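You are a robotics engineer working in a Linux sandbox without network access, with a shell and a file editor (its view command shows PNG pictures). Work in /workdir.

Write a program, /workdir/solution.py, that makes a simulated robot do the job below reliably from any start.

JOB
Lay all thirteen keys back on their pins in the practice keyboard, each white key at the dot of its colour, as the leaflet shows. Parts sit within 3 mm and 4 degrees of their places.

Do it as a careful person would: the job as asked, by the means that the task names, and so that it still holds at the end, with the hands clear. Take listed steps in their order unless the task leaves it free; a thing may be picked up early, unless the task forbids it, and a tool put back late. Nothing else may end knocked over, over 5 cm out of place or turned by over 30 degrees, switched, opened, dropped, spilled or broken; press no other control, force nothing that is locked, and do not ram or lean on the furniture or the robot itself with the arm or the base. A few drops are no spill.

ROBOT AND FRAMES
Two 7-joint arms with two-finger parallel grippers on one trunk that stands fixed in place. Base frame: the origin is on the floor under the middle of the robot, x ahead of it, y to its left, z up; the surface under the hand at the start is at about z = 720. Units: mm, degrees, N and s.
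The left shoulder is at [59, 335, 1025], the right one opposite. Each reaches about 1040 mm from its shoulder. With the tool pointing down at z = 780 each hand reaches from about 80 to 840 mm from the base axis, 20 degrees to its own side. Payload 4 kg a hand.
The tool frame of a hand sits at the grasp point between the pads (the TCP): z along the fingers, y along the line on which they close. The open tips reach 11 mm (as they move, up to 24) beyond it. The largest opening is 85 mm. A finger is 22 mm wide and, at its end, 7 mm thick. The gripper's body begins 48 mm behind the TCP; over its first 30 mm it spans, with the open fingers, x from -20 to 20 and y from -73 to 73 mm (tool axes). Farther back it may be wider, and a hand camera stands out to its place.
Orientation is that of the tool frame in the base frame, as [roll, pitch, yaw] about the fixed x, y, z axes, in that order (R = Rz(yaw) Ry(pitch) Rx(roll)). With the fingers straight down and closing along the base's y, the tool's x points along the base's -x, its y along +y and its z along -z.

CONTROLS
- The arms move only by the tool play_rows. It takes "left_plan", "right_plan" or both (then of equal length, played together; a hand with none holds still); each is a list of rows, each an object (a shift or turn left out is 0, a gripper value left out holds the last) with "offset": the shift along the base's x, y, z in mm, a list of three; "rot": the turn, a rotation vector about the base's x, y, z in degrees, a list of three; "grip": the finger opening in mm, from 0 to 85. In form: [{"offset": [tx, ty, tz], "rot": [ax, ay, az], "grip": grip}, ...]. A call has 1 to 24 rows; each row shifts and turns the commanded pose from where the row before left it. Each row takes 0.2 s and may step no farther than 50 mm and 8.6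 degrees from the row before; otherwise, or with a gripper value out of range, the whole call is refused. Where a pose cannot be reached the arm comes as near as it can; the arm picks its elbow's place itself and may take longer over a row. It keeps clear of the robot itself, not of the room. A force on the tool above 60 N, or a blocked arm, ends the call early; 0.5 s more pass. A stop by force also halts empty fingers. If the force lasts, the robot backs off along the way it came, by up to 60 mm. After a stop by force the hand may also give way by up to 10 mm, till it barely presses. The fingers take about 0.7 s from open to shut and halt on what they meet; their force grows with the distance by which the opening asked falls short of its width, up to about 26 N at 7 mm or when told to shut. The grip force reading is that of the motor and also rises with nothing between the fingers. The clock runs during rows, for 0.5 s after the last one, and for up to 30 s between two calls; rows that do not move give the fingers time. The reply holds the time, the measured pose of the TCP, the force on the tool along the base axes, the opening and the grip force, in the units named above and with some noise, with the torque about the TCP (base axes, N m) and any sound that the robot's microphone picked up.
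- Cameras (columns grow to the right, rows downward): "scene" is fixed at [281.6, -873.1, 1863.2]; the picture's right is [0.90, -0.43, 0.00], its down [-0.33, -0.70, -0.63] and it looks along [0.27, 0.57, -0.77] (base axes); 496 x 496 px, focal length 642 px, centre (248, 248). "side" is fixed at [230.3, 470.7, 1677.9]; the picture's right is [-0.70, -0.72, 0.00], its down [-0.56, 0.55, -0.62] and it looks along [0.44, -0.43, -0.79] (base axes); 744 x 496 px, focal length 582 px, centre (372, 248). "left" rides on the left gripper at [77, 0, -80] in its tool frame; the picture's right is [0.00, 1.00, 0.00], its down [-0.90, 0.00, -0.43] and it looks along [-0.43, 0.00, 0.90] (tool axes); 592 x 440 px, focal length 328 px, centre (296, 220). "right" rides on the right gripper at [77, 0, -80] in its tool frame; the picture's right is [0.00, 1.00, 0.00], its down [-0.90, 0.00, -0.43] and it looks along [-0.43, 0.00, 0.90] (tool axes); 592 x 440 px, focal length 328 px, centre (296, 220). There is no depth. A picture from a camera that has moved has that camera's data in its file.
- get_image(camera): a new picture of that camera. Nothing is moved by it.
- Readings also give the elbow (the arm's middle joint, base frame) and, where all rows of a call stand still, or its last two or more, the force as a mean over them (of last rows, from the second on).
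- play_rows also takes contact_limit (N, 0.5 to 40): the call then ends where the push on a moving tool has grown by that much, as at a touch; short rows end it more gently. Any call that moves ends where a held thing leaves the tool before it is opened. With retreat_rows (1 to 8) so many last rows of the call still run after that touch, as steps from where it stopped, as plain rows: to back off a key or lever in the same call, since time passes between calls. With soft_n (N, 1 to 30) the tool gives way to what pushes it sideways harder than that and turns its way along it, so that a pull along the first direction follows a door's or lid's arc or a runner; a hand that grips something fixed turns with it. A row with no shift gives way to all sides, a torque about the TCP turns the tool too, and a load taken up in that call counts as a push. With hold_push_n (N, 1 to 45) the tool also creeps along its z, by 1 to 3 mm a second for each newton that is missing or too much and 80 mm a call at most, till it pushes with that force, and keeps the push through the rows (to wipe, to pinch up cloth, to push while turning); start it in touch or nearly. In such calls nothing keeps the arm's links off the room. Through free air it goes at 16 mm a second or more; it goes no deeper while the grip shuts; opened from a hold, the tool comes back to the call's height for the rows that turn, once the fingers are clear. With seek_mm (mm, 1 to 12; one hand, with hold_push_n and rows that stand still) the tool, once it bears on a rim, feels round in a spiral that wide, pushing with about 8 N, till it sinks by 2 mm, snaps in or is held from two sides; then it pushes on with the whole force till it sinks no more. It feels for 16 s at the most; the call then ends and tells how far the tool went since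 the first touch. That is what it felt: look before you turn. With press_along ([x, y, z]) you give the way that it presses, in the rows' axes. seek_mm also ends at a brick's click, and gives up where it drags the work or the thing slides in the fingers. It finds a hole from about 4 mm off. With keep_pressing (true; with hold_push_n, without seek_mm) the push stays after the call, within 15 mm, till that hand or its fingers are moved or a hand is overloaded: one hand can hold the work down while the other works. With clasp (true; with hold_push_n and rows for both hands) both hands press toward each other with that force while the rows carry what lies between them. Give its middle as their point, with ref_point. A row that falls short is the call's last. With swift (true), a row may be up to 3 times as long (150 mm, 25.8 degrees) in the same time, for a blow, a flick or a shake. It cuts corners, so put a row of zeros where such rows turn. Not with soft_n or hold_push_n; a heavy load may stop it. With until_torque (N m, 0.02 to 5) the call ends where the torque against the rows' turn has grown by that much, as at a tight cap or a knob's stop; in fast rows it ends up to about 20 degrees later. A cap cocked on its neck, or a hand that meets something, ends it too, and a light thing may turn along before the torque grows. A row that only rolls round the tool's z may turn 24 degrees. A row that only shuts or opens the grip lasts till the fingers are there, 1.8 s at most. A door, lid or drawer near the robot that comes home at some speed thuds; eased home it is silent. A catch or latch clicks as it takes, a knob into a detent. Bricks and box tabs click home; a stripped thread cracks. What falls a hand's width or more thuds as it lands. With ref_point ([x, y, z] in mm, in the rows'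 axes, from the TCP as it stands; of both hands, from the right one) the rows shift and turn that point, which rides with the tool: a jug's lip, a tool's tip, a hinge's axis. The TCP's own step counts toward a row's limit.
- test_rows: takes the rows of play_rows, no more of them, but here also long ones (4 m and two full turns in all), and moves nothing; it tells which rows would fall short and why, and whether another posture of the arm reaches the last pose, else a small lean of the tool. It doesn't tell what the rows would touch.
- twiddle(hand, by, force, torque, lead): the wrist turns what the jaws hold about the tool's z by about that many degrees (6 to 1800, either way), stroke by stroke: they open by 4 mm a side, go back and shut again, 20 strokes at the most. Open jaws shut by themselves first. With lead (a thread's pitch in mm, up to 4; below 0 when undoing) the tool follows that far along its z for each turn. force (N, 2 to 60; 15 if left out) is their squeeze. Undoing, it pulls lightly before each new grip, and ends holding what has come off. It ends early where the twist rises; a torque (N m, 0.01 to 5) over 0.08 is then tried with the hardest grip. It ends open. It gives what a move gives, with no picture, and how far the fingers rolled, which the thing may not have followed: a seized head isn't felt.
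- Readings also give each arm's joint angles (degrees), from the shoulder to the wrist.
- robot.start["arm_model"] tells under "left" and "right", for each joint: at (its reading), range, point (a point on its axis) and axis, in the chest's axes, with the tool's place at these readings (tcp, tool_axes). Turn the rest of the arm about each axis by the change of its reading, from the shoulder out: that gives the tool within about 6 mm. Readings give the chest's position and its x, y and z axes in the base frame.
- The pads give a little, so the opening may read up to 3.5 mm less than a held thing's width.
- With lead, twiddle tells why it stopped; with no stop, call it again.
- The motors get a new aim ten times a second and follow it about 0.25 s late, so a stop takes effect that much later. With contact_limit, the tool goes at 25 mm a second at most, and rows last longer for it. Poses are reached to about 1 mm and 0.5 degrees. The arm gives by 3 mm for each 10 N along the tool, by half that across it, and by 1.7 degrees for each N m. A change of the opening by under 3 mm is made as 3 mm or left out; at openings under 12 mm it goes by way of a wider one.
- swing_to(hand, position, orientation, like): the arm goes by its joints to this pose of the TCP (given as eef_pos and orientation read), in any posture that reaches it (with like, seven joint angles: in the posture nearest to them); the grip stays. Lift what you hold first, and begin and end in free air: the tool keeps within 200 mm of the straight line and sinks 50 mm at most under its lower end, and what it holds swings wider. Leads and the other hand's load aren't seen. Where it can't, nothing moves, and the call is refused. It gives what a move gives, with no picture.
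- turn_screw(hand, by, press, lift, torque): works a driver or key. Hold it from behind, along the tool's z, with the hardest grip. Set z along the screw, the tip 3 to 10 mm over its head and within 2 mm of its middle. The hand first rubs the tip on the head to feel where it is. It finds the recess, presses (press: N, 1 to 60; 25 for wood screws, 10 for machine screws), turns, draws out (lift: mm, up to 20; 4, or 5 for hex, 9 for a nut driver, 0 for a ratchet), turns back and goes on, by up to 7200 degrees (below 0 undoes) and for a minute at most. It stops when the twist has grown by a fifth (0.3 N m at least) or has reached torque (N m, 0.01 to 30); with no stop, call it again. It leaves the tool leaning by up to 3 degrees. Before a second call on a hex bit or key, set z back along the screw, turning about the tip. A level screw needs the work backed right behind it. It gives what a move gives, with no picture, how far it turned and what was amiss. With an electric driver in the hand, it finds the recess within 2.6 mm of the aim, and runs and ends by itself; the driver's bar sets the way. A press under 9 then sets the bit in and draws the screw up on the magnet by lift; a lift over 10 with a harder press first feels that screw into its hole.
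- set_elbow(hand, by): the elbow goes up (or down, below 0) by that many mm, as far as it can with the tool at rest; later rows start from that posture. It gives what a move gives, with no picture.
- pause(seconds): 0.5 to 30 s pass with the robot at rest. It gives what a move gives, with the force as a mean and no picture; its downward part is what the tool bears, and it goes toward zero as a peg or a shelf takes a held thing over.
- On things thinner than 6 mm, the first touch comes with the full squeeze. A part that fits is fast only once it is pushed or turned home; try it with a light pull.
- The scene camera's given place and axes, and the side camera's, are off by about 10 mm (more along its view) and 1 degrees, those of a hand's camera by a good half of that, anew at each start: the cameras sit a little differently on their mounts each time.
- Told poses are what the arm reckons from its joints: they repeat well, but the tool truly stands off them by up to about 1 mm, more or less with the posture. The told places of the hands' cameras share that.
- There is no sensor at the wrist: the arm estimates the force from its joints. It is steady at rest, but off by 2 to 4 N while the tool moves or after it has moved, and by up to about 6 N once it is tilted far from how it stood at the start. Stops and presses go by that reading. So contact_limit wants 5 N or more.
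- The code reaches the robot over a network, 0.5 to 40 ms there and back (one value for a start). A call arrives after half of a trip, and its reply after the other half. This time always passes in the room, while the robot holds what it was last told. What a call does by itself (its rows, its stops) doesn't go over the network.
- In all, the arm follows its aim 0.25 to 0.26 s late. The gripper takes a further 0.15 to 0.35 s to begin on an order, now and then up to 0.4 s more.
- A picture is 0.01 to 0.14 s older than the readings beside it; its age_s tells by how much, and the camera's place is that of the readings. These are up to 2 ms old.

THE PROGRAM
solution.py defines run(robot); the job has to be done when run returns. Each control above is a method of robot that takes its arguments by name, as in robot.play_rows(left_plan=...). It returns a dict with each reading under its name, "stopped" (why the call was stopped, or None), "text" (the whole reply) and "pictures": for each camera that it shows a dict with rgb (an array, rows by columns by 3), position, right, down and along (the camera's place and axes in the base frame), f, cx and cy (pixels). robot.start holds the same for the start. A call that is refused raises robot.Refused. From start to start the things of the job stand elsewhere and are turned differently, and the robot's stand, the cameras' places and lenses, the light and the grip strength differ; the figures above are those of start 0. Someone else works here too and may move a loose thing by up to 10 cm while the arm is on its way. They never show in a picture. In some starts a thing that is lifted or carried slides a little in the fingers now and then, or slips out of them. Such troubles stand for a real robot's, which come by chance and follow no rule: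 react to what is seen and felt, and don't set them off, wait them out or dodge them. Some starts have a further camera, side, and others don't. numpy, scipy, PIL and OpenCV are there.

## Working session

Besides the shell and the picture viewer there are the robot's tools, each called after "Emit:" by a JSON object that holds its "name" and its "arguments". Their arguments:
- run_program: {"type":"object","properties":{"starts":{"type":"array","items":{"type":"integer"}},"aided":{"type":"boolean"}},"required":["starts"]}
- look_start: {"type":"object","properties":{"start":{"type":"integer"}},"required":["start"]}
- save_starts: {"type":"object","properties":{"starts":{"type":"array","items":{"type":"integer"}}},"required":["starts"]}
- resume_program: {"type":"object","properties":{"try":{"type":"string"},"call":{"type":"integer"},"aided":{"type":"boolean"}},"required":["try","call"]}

Start 0 reads:
time: 0.0
left_eef_pos: [509.6, 189.6, 963.7]
left_orientation: [-180.0, -0.1, -179.8]
left_ft_force: [0.0, 0.0, 0.0]
left_wrist_torque: [0.0, 0.0, 0.0]
left_gripper_width: 85.2
left_grip_force: 0.2
left_joint angles: [-9.5, 32.7, -43.2, 87.1, 23.2, 69.5, 142.4]
left_elbow: [279.8, 374.0, 1381.2]
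right_eef_pos: [473.1, -268.6, 1072.1]
right_orientation: [179.9, 0.0, 179.8]
right_ft_force: [0.0, 0.0, 0.0]
right_wrist_torque: [0.0, 0.0, 0.0]
right_gripper_width: 85.2
right_grip_force: 0.0
right_joint angles: [-35.9, 30.8, -73.9, 82.9, 29.4, 87.9, 143.2]
right_elbow: [224.2, -462.1, 1389.0]
chest position: [0.0, -0.0, 1024.8]
chest axes: [[1.0, -0.0002, 0.0], [0.0002, 1.0, 0.0], [0.0, 0.0, 1.0]]
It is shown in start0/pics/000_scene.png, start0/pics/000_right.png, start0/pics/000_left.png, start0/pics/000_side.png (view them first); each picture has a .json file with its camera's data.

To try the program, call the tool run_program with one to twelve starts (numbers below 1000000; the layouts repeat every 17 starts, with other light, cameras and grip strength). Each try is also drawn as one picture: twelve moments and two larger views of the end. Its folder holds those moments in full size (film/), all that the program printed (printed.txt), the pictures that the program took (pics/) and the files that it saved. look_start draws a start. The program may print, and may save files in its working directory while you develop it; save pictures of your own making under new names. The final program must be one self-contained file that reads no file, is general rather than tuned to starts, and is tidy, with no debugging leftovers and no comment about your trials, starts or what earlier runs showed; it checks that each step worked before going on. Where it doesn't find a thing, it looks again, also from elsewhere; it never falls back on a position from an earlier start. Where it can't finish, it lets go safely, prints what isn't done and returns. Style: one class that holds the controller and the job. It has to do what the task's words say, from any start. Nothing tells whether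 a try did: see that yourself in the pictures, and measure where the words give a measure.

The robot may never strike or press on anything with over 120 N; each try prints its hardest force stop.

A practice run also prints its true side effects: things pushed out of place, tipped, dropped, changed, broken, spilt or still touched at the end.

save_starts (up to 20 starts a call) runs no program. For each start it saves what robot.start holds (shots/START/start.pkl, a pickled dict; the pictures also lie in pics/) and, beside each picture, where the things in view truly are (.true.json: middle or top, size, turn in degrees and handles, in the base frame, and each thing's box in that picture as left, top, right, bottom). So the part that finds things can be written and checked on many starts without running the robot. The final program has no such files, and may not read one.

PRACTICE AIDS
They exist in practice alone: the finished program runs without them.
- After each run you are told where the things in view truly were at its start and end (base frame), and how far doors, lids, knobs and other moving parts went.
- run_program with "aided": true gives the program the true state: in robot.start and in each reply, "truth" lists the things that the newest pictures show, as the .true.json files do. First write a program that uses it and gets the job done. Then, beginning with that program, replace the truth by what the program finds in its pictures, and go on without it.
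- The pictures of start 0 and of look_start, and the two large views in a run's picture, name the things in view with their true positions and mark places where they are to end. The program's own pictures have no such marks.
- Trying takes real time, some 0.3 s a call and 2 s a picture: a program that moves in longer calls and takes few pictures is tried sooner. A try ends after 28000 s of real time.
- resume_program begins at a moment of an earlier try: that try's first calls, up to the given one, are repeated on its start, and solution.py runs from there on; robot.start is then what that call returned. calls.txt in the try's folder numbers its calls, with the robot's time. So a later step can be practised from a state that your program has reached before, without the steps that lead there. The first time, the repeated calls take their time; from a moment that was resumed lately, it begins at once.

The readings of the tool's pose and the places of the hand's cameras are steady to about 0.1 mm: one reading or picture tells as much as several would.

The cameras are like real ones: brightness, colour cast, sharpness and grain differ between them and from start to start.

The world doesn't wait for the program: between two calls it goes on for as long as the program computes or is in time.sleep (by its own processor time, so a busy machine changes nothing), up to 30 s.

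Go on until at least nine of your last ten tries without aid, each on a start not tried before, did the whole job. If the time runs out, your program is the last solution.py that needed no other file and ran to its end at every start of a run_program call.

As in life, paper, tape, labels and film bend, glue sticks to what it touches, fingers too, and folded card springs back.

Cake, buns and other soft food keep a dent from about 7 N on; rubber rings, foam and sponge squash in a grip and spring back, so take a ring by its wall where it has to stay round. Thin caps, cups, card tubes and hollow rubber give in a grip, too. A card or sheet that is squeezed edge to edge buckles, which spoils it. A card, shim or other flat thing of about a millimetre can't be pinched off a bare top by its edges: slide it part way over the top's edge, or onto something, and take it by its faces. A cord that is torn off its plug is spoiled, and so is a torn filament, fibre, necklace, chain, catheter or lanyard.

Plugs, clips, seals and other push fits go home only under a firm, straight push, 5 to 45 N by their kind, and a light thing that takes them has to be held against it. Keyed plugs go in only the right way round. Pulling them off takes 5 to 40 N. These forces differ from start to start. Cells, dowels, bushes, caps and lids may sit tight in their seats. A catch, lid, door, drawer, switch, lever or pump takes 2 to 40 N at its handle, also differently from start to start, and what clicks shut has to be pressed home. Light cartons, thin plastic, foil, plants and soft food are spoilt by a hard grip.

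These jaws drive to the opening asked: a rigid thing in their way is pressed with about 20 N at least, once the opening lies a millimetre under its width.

```bash
cd /workdir; ls -laR . | head -50; for f in start0/pics/*.json; do echo $f; cat $f; echo; done; nproc; free -g
```

```text
.:
total 16
drwxr-xr-x  4 agent agent 4096 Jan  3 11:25 .
drwxr-xr-x 22 root  root  4096 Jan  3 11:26 ..
drwxr-xr-x  2 agent agent 4096 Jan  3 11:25 pics
drwxr-xr-x  3 agent agent 4096 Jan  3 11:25 start0

./pics:
total 8
drwxr-xr-x 2 agent agent 4096 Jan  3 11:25 .
drwxr-xr-x 4 agent agent 4096 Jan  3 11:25 ..

./start0:
total 12
drwxr-xr-x 3 agent agent 4096 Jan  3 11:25 .
drwxr-xr-x 4 agent agent 4096 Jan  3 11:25 ..
drwxr-xr-x 2 agent agent 4096 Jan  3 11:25 pics

./start0/pics:
total 1924
drwxr-xr-x 2 agent agent   4096 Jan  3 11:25 .
drwxr-xr-x 3 agent agent   4096 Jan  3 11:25 ..
-rw-r--r-- 1 agent agent    195 Jan  1  1970 000_left.json
-rw-r--r-- 1 agent agent 432731 Jan  1  1970 000_left.png
-rw-r--r-- 1 agent agent    194 Jan  1  1970 000_right.json
-rw-r--r-- 1 agent agent 349891 Jan  1  1970 000_right.png
-rw-r--r-- 1 agent agent    197 Jan  1  1970 000_scene.json
-rw-r--r-- 1 agent agent 492103 Jan  1  1970 000_scene.png
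-rw-r--r-- 1 agent agent    196 Jan  1  1970 000_side.json
-rw-r--r-- 1 agent agent 662950 Jan  1  1970 000_side.png
start0/pics/000_left.json
{"position": [434.0, 189.0, 1043.6], "right": [-0.0028, 1.0, -0.0016], "down": [0.9027, 0.0031, 0.4301], "along": [0.4301, -0.0002, -0.9027], "f": 327.8, "cx": 296.0, "cy": 220.0, "age_s": 0.045}
start0/pics/000_right.json
{"position": [395.5, -268.3, 1153.0], "right": [0.0036, 1.0, 0.0011], "down": [0.9018, -0.0037, 0.4322], "along": [0.4322, -0.0005, -0.9019], "f": 327.8, "cx": 296.0, "cy": 220.0, "age_s": 0.02}
start0/pics/000_scene.json
{"position": [281.6, -873.1, 1863.2], "right": [0.9044, -0.4266, 0.0], "down": [-0.3298, -0.6991, -0.6345], "along": [0.2707, 0.5738, -0.7729], "f": 641.7, "cx": 248.0, "cy": 248.0, "age_s": 0.068}
start0/pics/000_side.json
{"position": [230.3, 470.7, 1677.9], "right": [-0.6975, -0.7166, 0.0], "down": [-0.565, 0.5499, -0.6152], "along": [0.4408, -0.4291, -0.7884], "f": 582.4, "cx": 372.0, "cy": 248.0, "age_s": 0.129}
2
               total        used        free      shared  buff/cache   available
Mem:               3           0           3           0           0           3
Swap:              0           0           0
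```

View /workdir/start0/pics/000_scene.png

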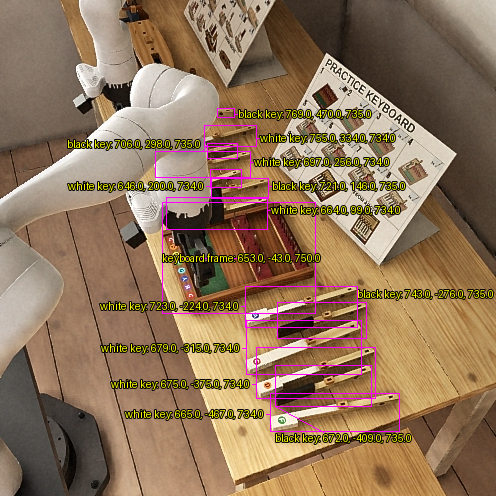

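View /workdir/start0/pics/000_right.png

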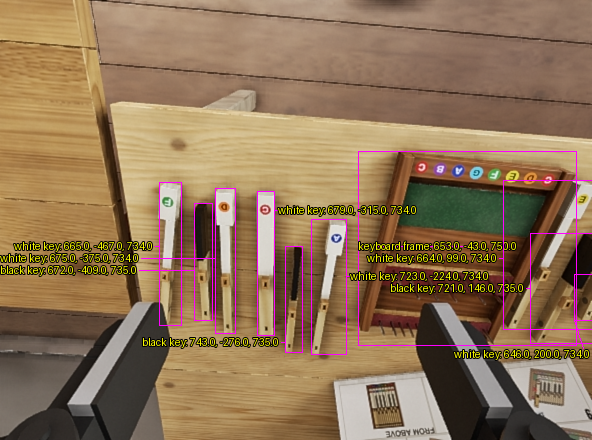

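View /workdir/start0/pics/000_left.png

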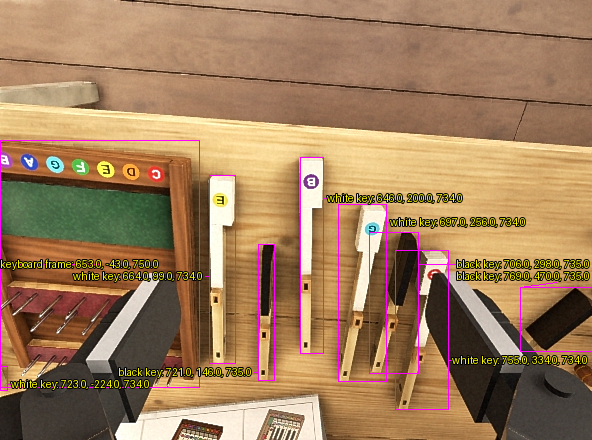

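View /workdir/start0/pics/000_side.png

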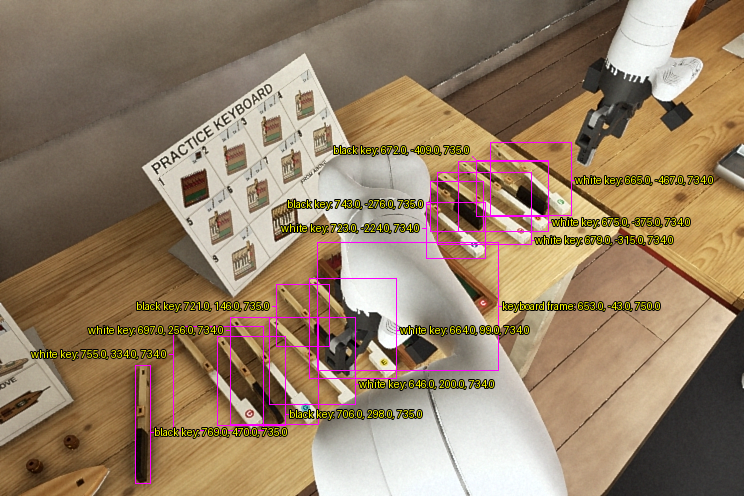

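Emit:
{"name": "save_starts", "arguments": {"starts": [0,1,2,3,4,5,6,7,8,9,10,11,12,13,14,15,16]}}

```text
shots/0: start.pkl, pics/000_scene.true.json, pics/000_right.true.json, pics/000_left.true.json, pics/000_side.true.json
shots/1: start.pkl, pics/000_scene.true.json, pics/000_right.true.json, pics/000_left.true.json, pics/000_side.true.json
shots/2: start.pkl, pics/000_scene.true.json, pics/000_right.true.json, pics/000_left.true.json, pics/000_side.true.json
shots/3: start.pkl, pics/000_scene.true.json, pics/000_right.true.json, pics/000_left.true.json, pics/000_side.true.json
shots/4: start.pkl, pics/000_scene.true.json, pics/000_right.true.json, pics/000_left.true.json, pics/000_side.true.json
shots/5: start.pkl, pics/000_scene.true.json, pics/000_right.true.json, pics/000_left.true.json, pics/000_side.true.json
shots/6: start.pkl, pics/000_scene.true.json, pics/000_right.true.json, pics/000_left.true.json, pics/000_side.true.json
shots/7: start.pkl, pics/000_scene.true.json, pics/000_right.true.json, pics/000_left.true.json, pics/000_side.true.json
shots/8: start.pkl, pics/000_scene.true.json, pics/000_right.true.json, pics/000_left.true.json, pics/000_side.true.json
shots/9: start.pkl, pics/000_scene.true.json, pics/000_right.true.json, pics/000_left.true.json, pics/000_side.true.json
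shots/10: start.pkl, pics/000_scene.true.json, pics/000_right.true.json, pics/000_left.true.json, pics/000_side.true.json
shots/11: start.pkl, pics/000_scene.true.json, pics/000_right.true.json, pics/000_left.true.json, pics/000_side.true.json
shots/12: start.pkl, pics/000_scene.true.json, pics/000_right.true.json, pics/000_left.true.json, pics/000_side.true.json
shots/13: start.pkl, pics/000_scene.true.json, pics/000_right.true.json, pics/000_left.true.json, pics/000_side.true.json
shots/14: start.pkl, pics/000_scene.true.json, pics/000_right.true.json, pics/000_left.true.json, pics/000_side.true.json
shots/15: start.pkl, pics/000_scene.true.json, pics/000_right.true.json, pics/000_left.true.json, pics/000_side.true.json
shots/16: start.pkl, pics/000_scene.true.json, pics/000_right.true.json, pics/000_left.true.json, pics/000_side.true.json
```

```bash
cd /workdir; ls shots/0 shots/0/pics; cat shots/0/pics/000_side.true.json; echo; python3 -c "
import pickle
d=pickle.load(open('shots/0/start.pkl','rb'))
for k,v in d.items():
    if k!='pictures': print(k, ':', v)
print({k:{a:(b if a!='rgb' else b.shape) for a,b in v.items()} for k,v in d['pictures'].items()})
"; python3 -V; pip list 2>/dev/null
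```

```text
shots/0:
pics
start.pkl

shots/0/pics:
000_left.json
000_left.png
000_left.true.json
000_right.json
000_right.png
000_right.true.json
000_scene.json
000_scene.png
000_scene.true.json
000_side.json
000_side.png
000_side.true.json
{"time_s": 0.0, "things": [{"name": "keyboard frame", "centre": [653.0, -43.0, 750.0], "size": [220.0, 288.0, 60.0], "yaw": -96.0, "tilt": 0, "foot_top_z": [720.0, 780.0], "box": [317, 242, 498, 370]}, {"name": "white key", "centre": [755.0, 334.0, 734.0], "size": [22.0, 250.0, 28.0], "yaw": -92.0, "tilt": 0, "foot_top_z": [720.0, 748.0], "box": [173, 326, 263, 430]}, {"name": "black key", "centre": [721.0, 146.0, 735.0], "size": [12.0, 200.0, 31.0], "yaw": -94.0, "tilt": 0, "foot_top_z": [720.0, 751.0], "box": [276, 284, 329, 346]}, {"name": "white key", "centre": [675.0, -375.0, 734.0], "size": [22.0, 250.0, 28.0], "yaw": -94.0, "tilt": 0, "foot_top_z": [720.0, 748.0], "box": [458, 161, 548, 231]}, {"name": "black key", "centre": [743.0, -276.0, 735.0], "size": [12.0, 200.0, 31.0], "yaw": -95.0, "tilt": 0, "foot_top_z": [720.0, 751.0], "box": [430, 181, 483, 231]}, {"name": "white key", "centre": [664.0, 99.0, 734.0], "size": [22.0, 250.0, 28.0], "yaw": -96.0, "tilt": 0, "foot_top_z": [720.0, 748.0], "box": [309, 278, 396, 378]}, {"name": "white key", "centre": [665.0, -467.0, 734.0], "size": [22.0, 250.0, 28.0], "yaw": -104.0, "tilt": 0, "foot_top_z": [720.0, 748.0], "box": [490, 142, 571, 215]}, {"name": "black key", "centre": [769.0, 470.0, 735.0], "size": [12.0, 200.0, 31.0], "yaw": -122.0, "tilt": 0, "foot_top_z": [720.0, 751.0], "box": [135, 365, 150, 483]}, {"name": "white key", "centre": [697.0, 256.0, 734.0], "size": [22.0, 250.0, 28.0], "yaw": -94.0, "tilt": 0, "foot_top_z": [720.0, 748.0], "box": [230, 317, 318, 424]}, {"name":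 "black key", "centre": [706.0, 298.0, 735.0], "size": [12.0, 200.0, 31.0], "yaw": -95.0, "tilt": 0, "foot_top_z": [720.0, 751.0], "box": [217, 336, 285, 425]}, {"name": "white key", "centre": [723.0, -224.0, 734.0], "size": [22.0, 250.0, 28.0], "yaw": -96.0, "tilt": 0, "foot_top_z": [720.0, 748.0], "box": [426, 202, 485, 258]}, {"name": "black key", "centre": [672.0, -409.0, 735.0], "size": [12.0, 200.0, 31.0], "yaw": -95.0, "tilt": 0, "foot_top_z": [720.0, 751.0], "box": [476, 160, 548, 216]}, {"name": "white key", "centre": [646.0, 200.0, 734.0], "size": [22.0, 250.0, 28.0], "yaw": -90.0, "tilt": 0, "foot_top_z": [720.0, 748.0], "box": [269, 317, 355, 404]}, {"name": "white key", "centre": [679.0, -315.0, 734.0], "size": [22.0, 250.0, 28.0], "yaw": -92.0, "tilt": 0, "foot_top_z": [720.0, 748.0], "box": [437, 172, 531, 244]}]}
stopped : None
text : time: 0.0
left_eef_pos: [509.6, 189.6, 963.7]
left_orientation: [-180.0, -0.1, -179.8]
left_ft_force: [0.0, 0.0, 0.0]
left_wrist_torque: [0.0, 0.0, 0.0]
left_gripper_width: 85.2
left_grip_force: 0.2
left_joint angles: [-9.5, 32.7, -43.2, 87.1, 23.2, 69.5, 142.4]
left_elbow: [279.8, 374.0, 1381.2]
right_eef_pos: [473.1, -268.6, 1072.1]
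right_orientation: [179.9, 0.0, 179.8]
right_ft_force: [0.0, 0.0, 0.0]
right_wrist_torque: [0.0, 0.0, 0.0]
right_gripper_width: 85.2
right_grip_force: 0.0
right_joint angles: [-35.9, 30.8, -73.9, 82.9, 29.4, 87.9, 143.2]
right_elbow: [224.2, -462.1, 1389.0]
chest position: [0.0, -0.0, 1024.8]
chest axes: [[1.0, -0.0002, 0.0], [0.0002, 1.0, 0.0], [0.0, 0.0, 1.0]]
time : 0.0
left_eef_pos : [509.6, 189.6, 963.7]
left_orientation : [-180.0, -0.1, -179.8]
left_ft_force : [0.0, 0.0, 0.0]
left_wrist_torque : [0.0, 0.0, 0.0]
left_gripper_width : 85.2
left_grip_force : 0.2
left_joint angles : [-9.5, 32.7, -43.2, 87.1, 23.2, 69.5, 142.4]
left_elbow : [279.8, 374.0, 1381.2]
right_eef_pos : [473.1, -268.6, 1072.1]
right_orientation : [179.9, 0.0, 179.8]
right_ft_force : [0.0, 0.0, 0.0]
right_wrist_torque : [0.0, 0.0, 0.0]
right_gripper_width : 85.2
right_grip_force : 0.0
right_joint angles : [-35.9, 30.8, -73.9, 82.9, 29.4, 87.9, 143.2]
right_elbow : [224.2, -462.1, 1389.0]
chest position : [0.0, -0.0, 1024.8]
chest axes : [[1.0, -0.0002, 0.0], [0.0002, 1.0, 0.0], [0.0, 0.0, 1.0]]
arm_model : {'left': {'at': [-9.54, 32.71, -43.22, 87.15, 23.19, 69.46, 142.43], 'range': [[-175.0, 175.0], [-126.0, 126.0], [-175.0, 175.0], [2.0, 145.0], [-175.0, 175.0], [-117.0, 117.0], [-175.0, 175.0]], 'point': [[60.0, 330.0, -128.4], [59.1, 335.3, 0.0], [170.2, 360.4, 177.0], [279.4, 374.1, 356.4], [431.6, 250.4, 285.5], [510.3, 190.0, 248.3], [510.0, 189.8, 80.8]], 'axis': [[0.0, 0.0, -1.0], [-0.1657, 0.9862, 0.0], [0.5329, 0.0896, 0.8414], [0.4475, 0.8142, -0.37], [0.7438, -0.5685, -0.3514], [0.6068, 0.7948, -0.0014], [-0.0013, -0.0008, -1.0]], 'slides': [False, False, False, False, False, False, False], 'tcp': [509.8, 189.6, -61.2], 'tool_axes': [[-1.0, -0.0036, 0.0013], [-0.0036, 1.0, -0.0008],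 [-0.0013, -0.0008, -1.0]]}, 'right': {'at': [-35.94, 30.8, -73.95, 82.93, 29.44, 87.91, 143.17], 'range': [[-175.0, 175.0], [-126.0, 126.0], [-175.0, 175.0], [2.0, 145.0], [-175.0, 175.0], [-117.0, 117.0], [-175.0, 175.0]], 'point': [[60.0, -330.0, -128.4], [56.8, -334.4, 0.0], [140.3, -402.8, 180.7], [224.3, -461.5, 364.5], [388.2, -332.6, 360.4], [473.0, -269.2, 356.7], [473.0, -268.8, 189.3]], 'axis': [[0.0, 0.0, 1.0], [0.587, 0.8096, 0.0], [-0.4146, 0.3006, -0.8589], [-0.506, 0.7084, 0.4921], [-0.8017, -0.5968, 0.0348], [-0.5971, 0.8022, 0.0011], [-0.0008, -0.0019, 1.0]], 'slides': [False, False, False, False, False, False, False], 'tcp': [473.1, -268.5, 47.2], 'tool_axes': [[-1.0, 0.0029, -0.0008], [0.0029, 1.0, 0.0019], [0.0008, 0.0019, -1.0]]}}
{'scene': {'position': array([ 281.6, -873.1, 1863.2]), 'right': array([ 0.9044, -0.4266,  0.    ]), 'down': array([-0.3298, -0.6991, -0.6345]), 'along': array([ 0.2707,  0.5738, -0.7729]), 'f': 641.7, 'cx': 248.0, 'cy': 248.0, 'age_s': 0.068, 'rgb': (496, 496, 3)}, 'right': {'position': array([ 395.5, -268.3, 1153. ]), 'right': array([0.0036, 1.    , 0.0011]), 'down': array([ 0.9018, -0.0037,  0.4322]), 'along': array([ 4.322e-01, -5.000e-04, -9.019e-01]), 'f': 327.8, 'cx': 296.0, 'cy': 220.0, 'age_s': 0.02, 'rgb': (440, 592, 3)}, 'left': {'position': array([ 434. ,  189. , 1043.6]), 'right': array([-0.0028,  1.    , -0.0016]), 'down': array([0.9027, 0.0031, 0.4301]), 'along': array([ 4.301e-01, -2.000e-04, -9.027e-01]), 'f': 327.8, 'cx': 296.0, 'cy': 220.0, 'age_s': 0.045, 'rgb': (440, 592, 3)}, 'side': {'position': array([ 230.3,  470.7, 1677.9]), 'right': array([-0.6975, -0.7166,  0.    ]), 'down': array([-0.565 ,  0.5499, -0.6152]), 'along': array([ 0.4408, -0.4291, -0.7884]), 'f': 582.4, 'cx': 372.0, 'cy': 248.0, 'age_s':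 0.129, 'rgb': (496, 744, 3)}}
Python 3.13.15
```

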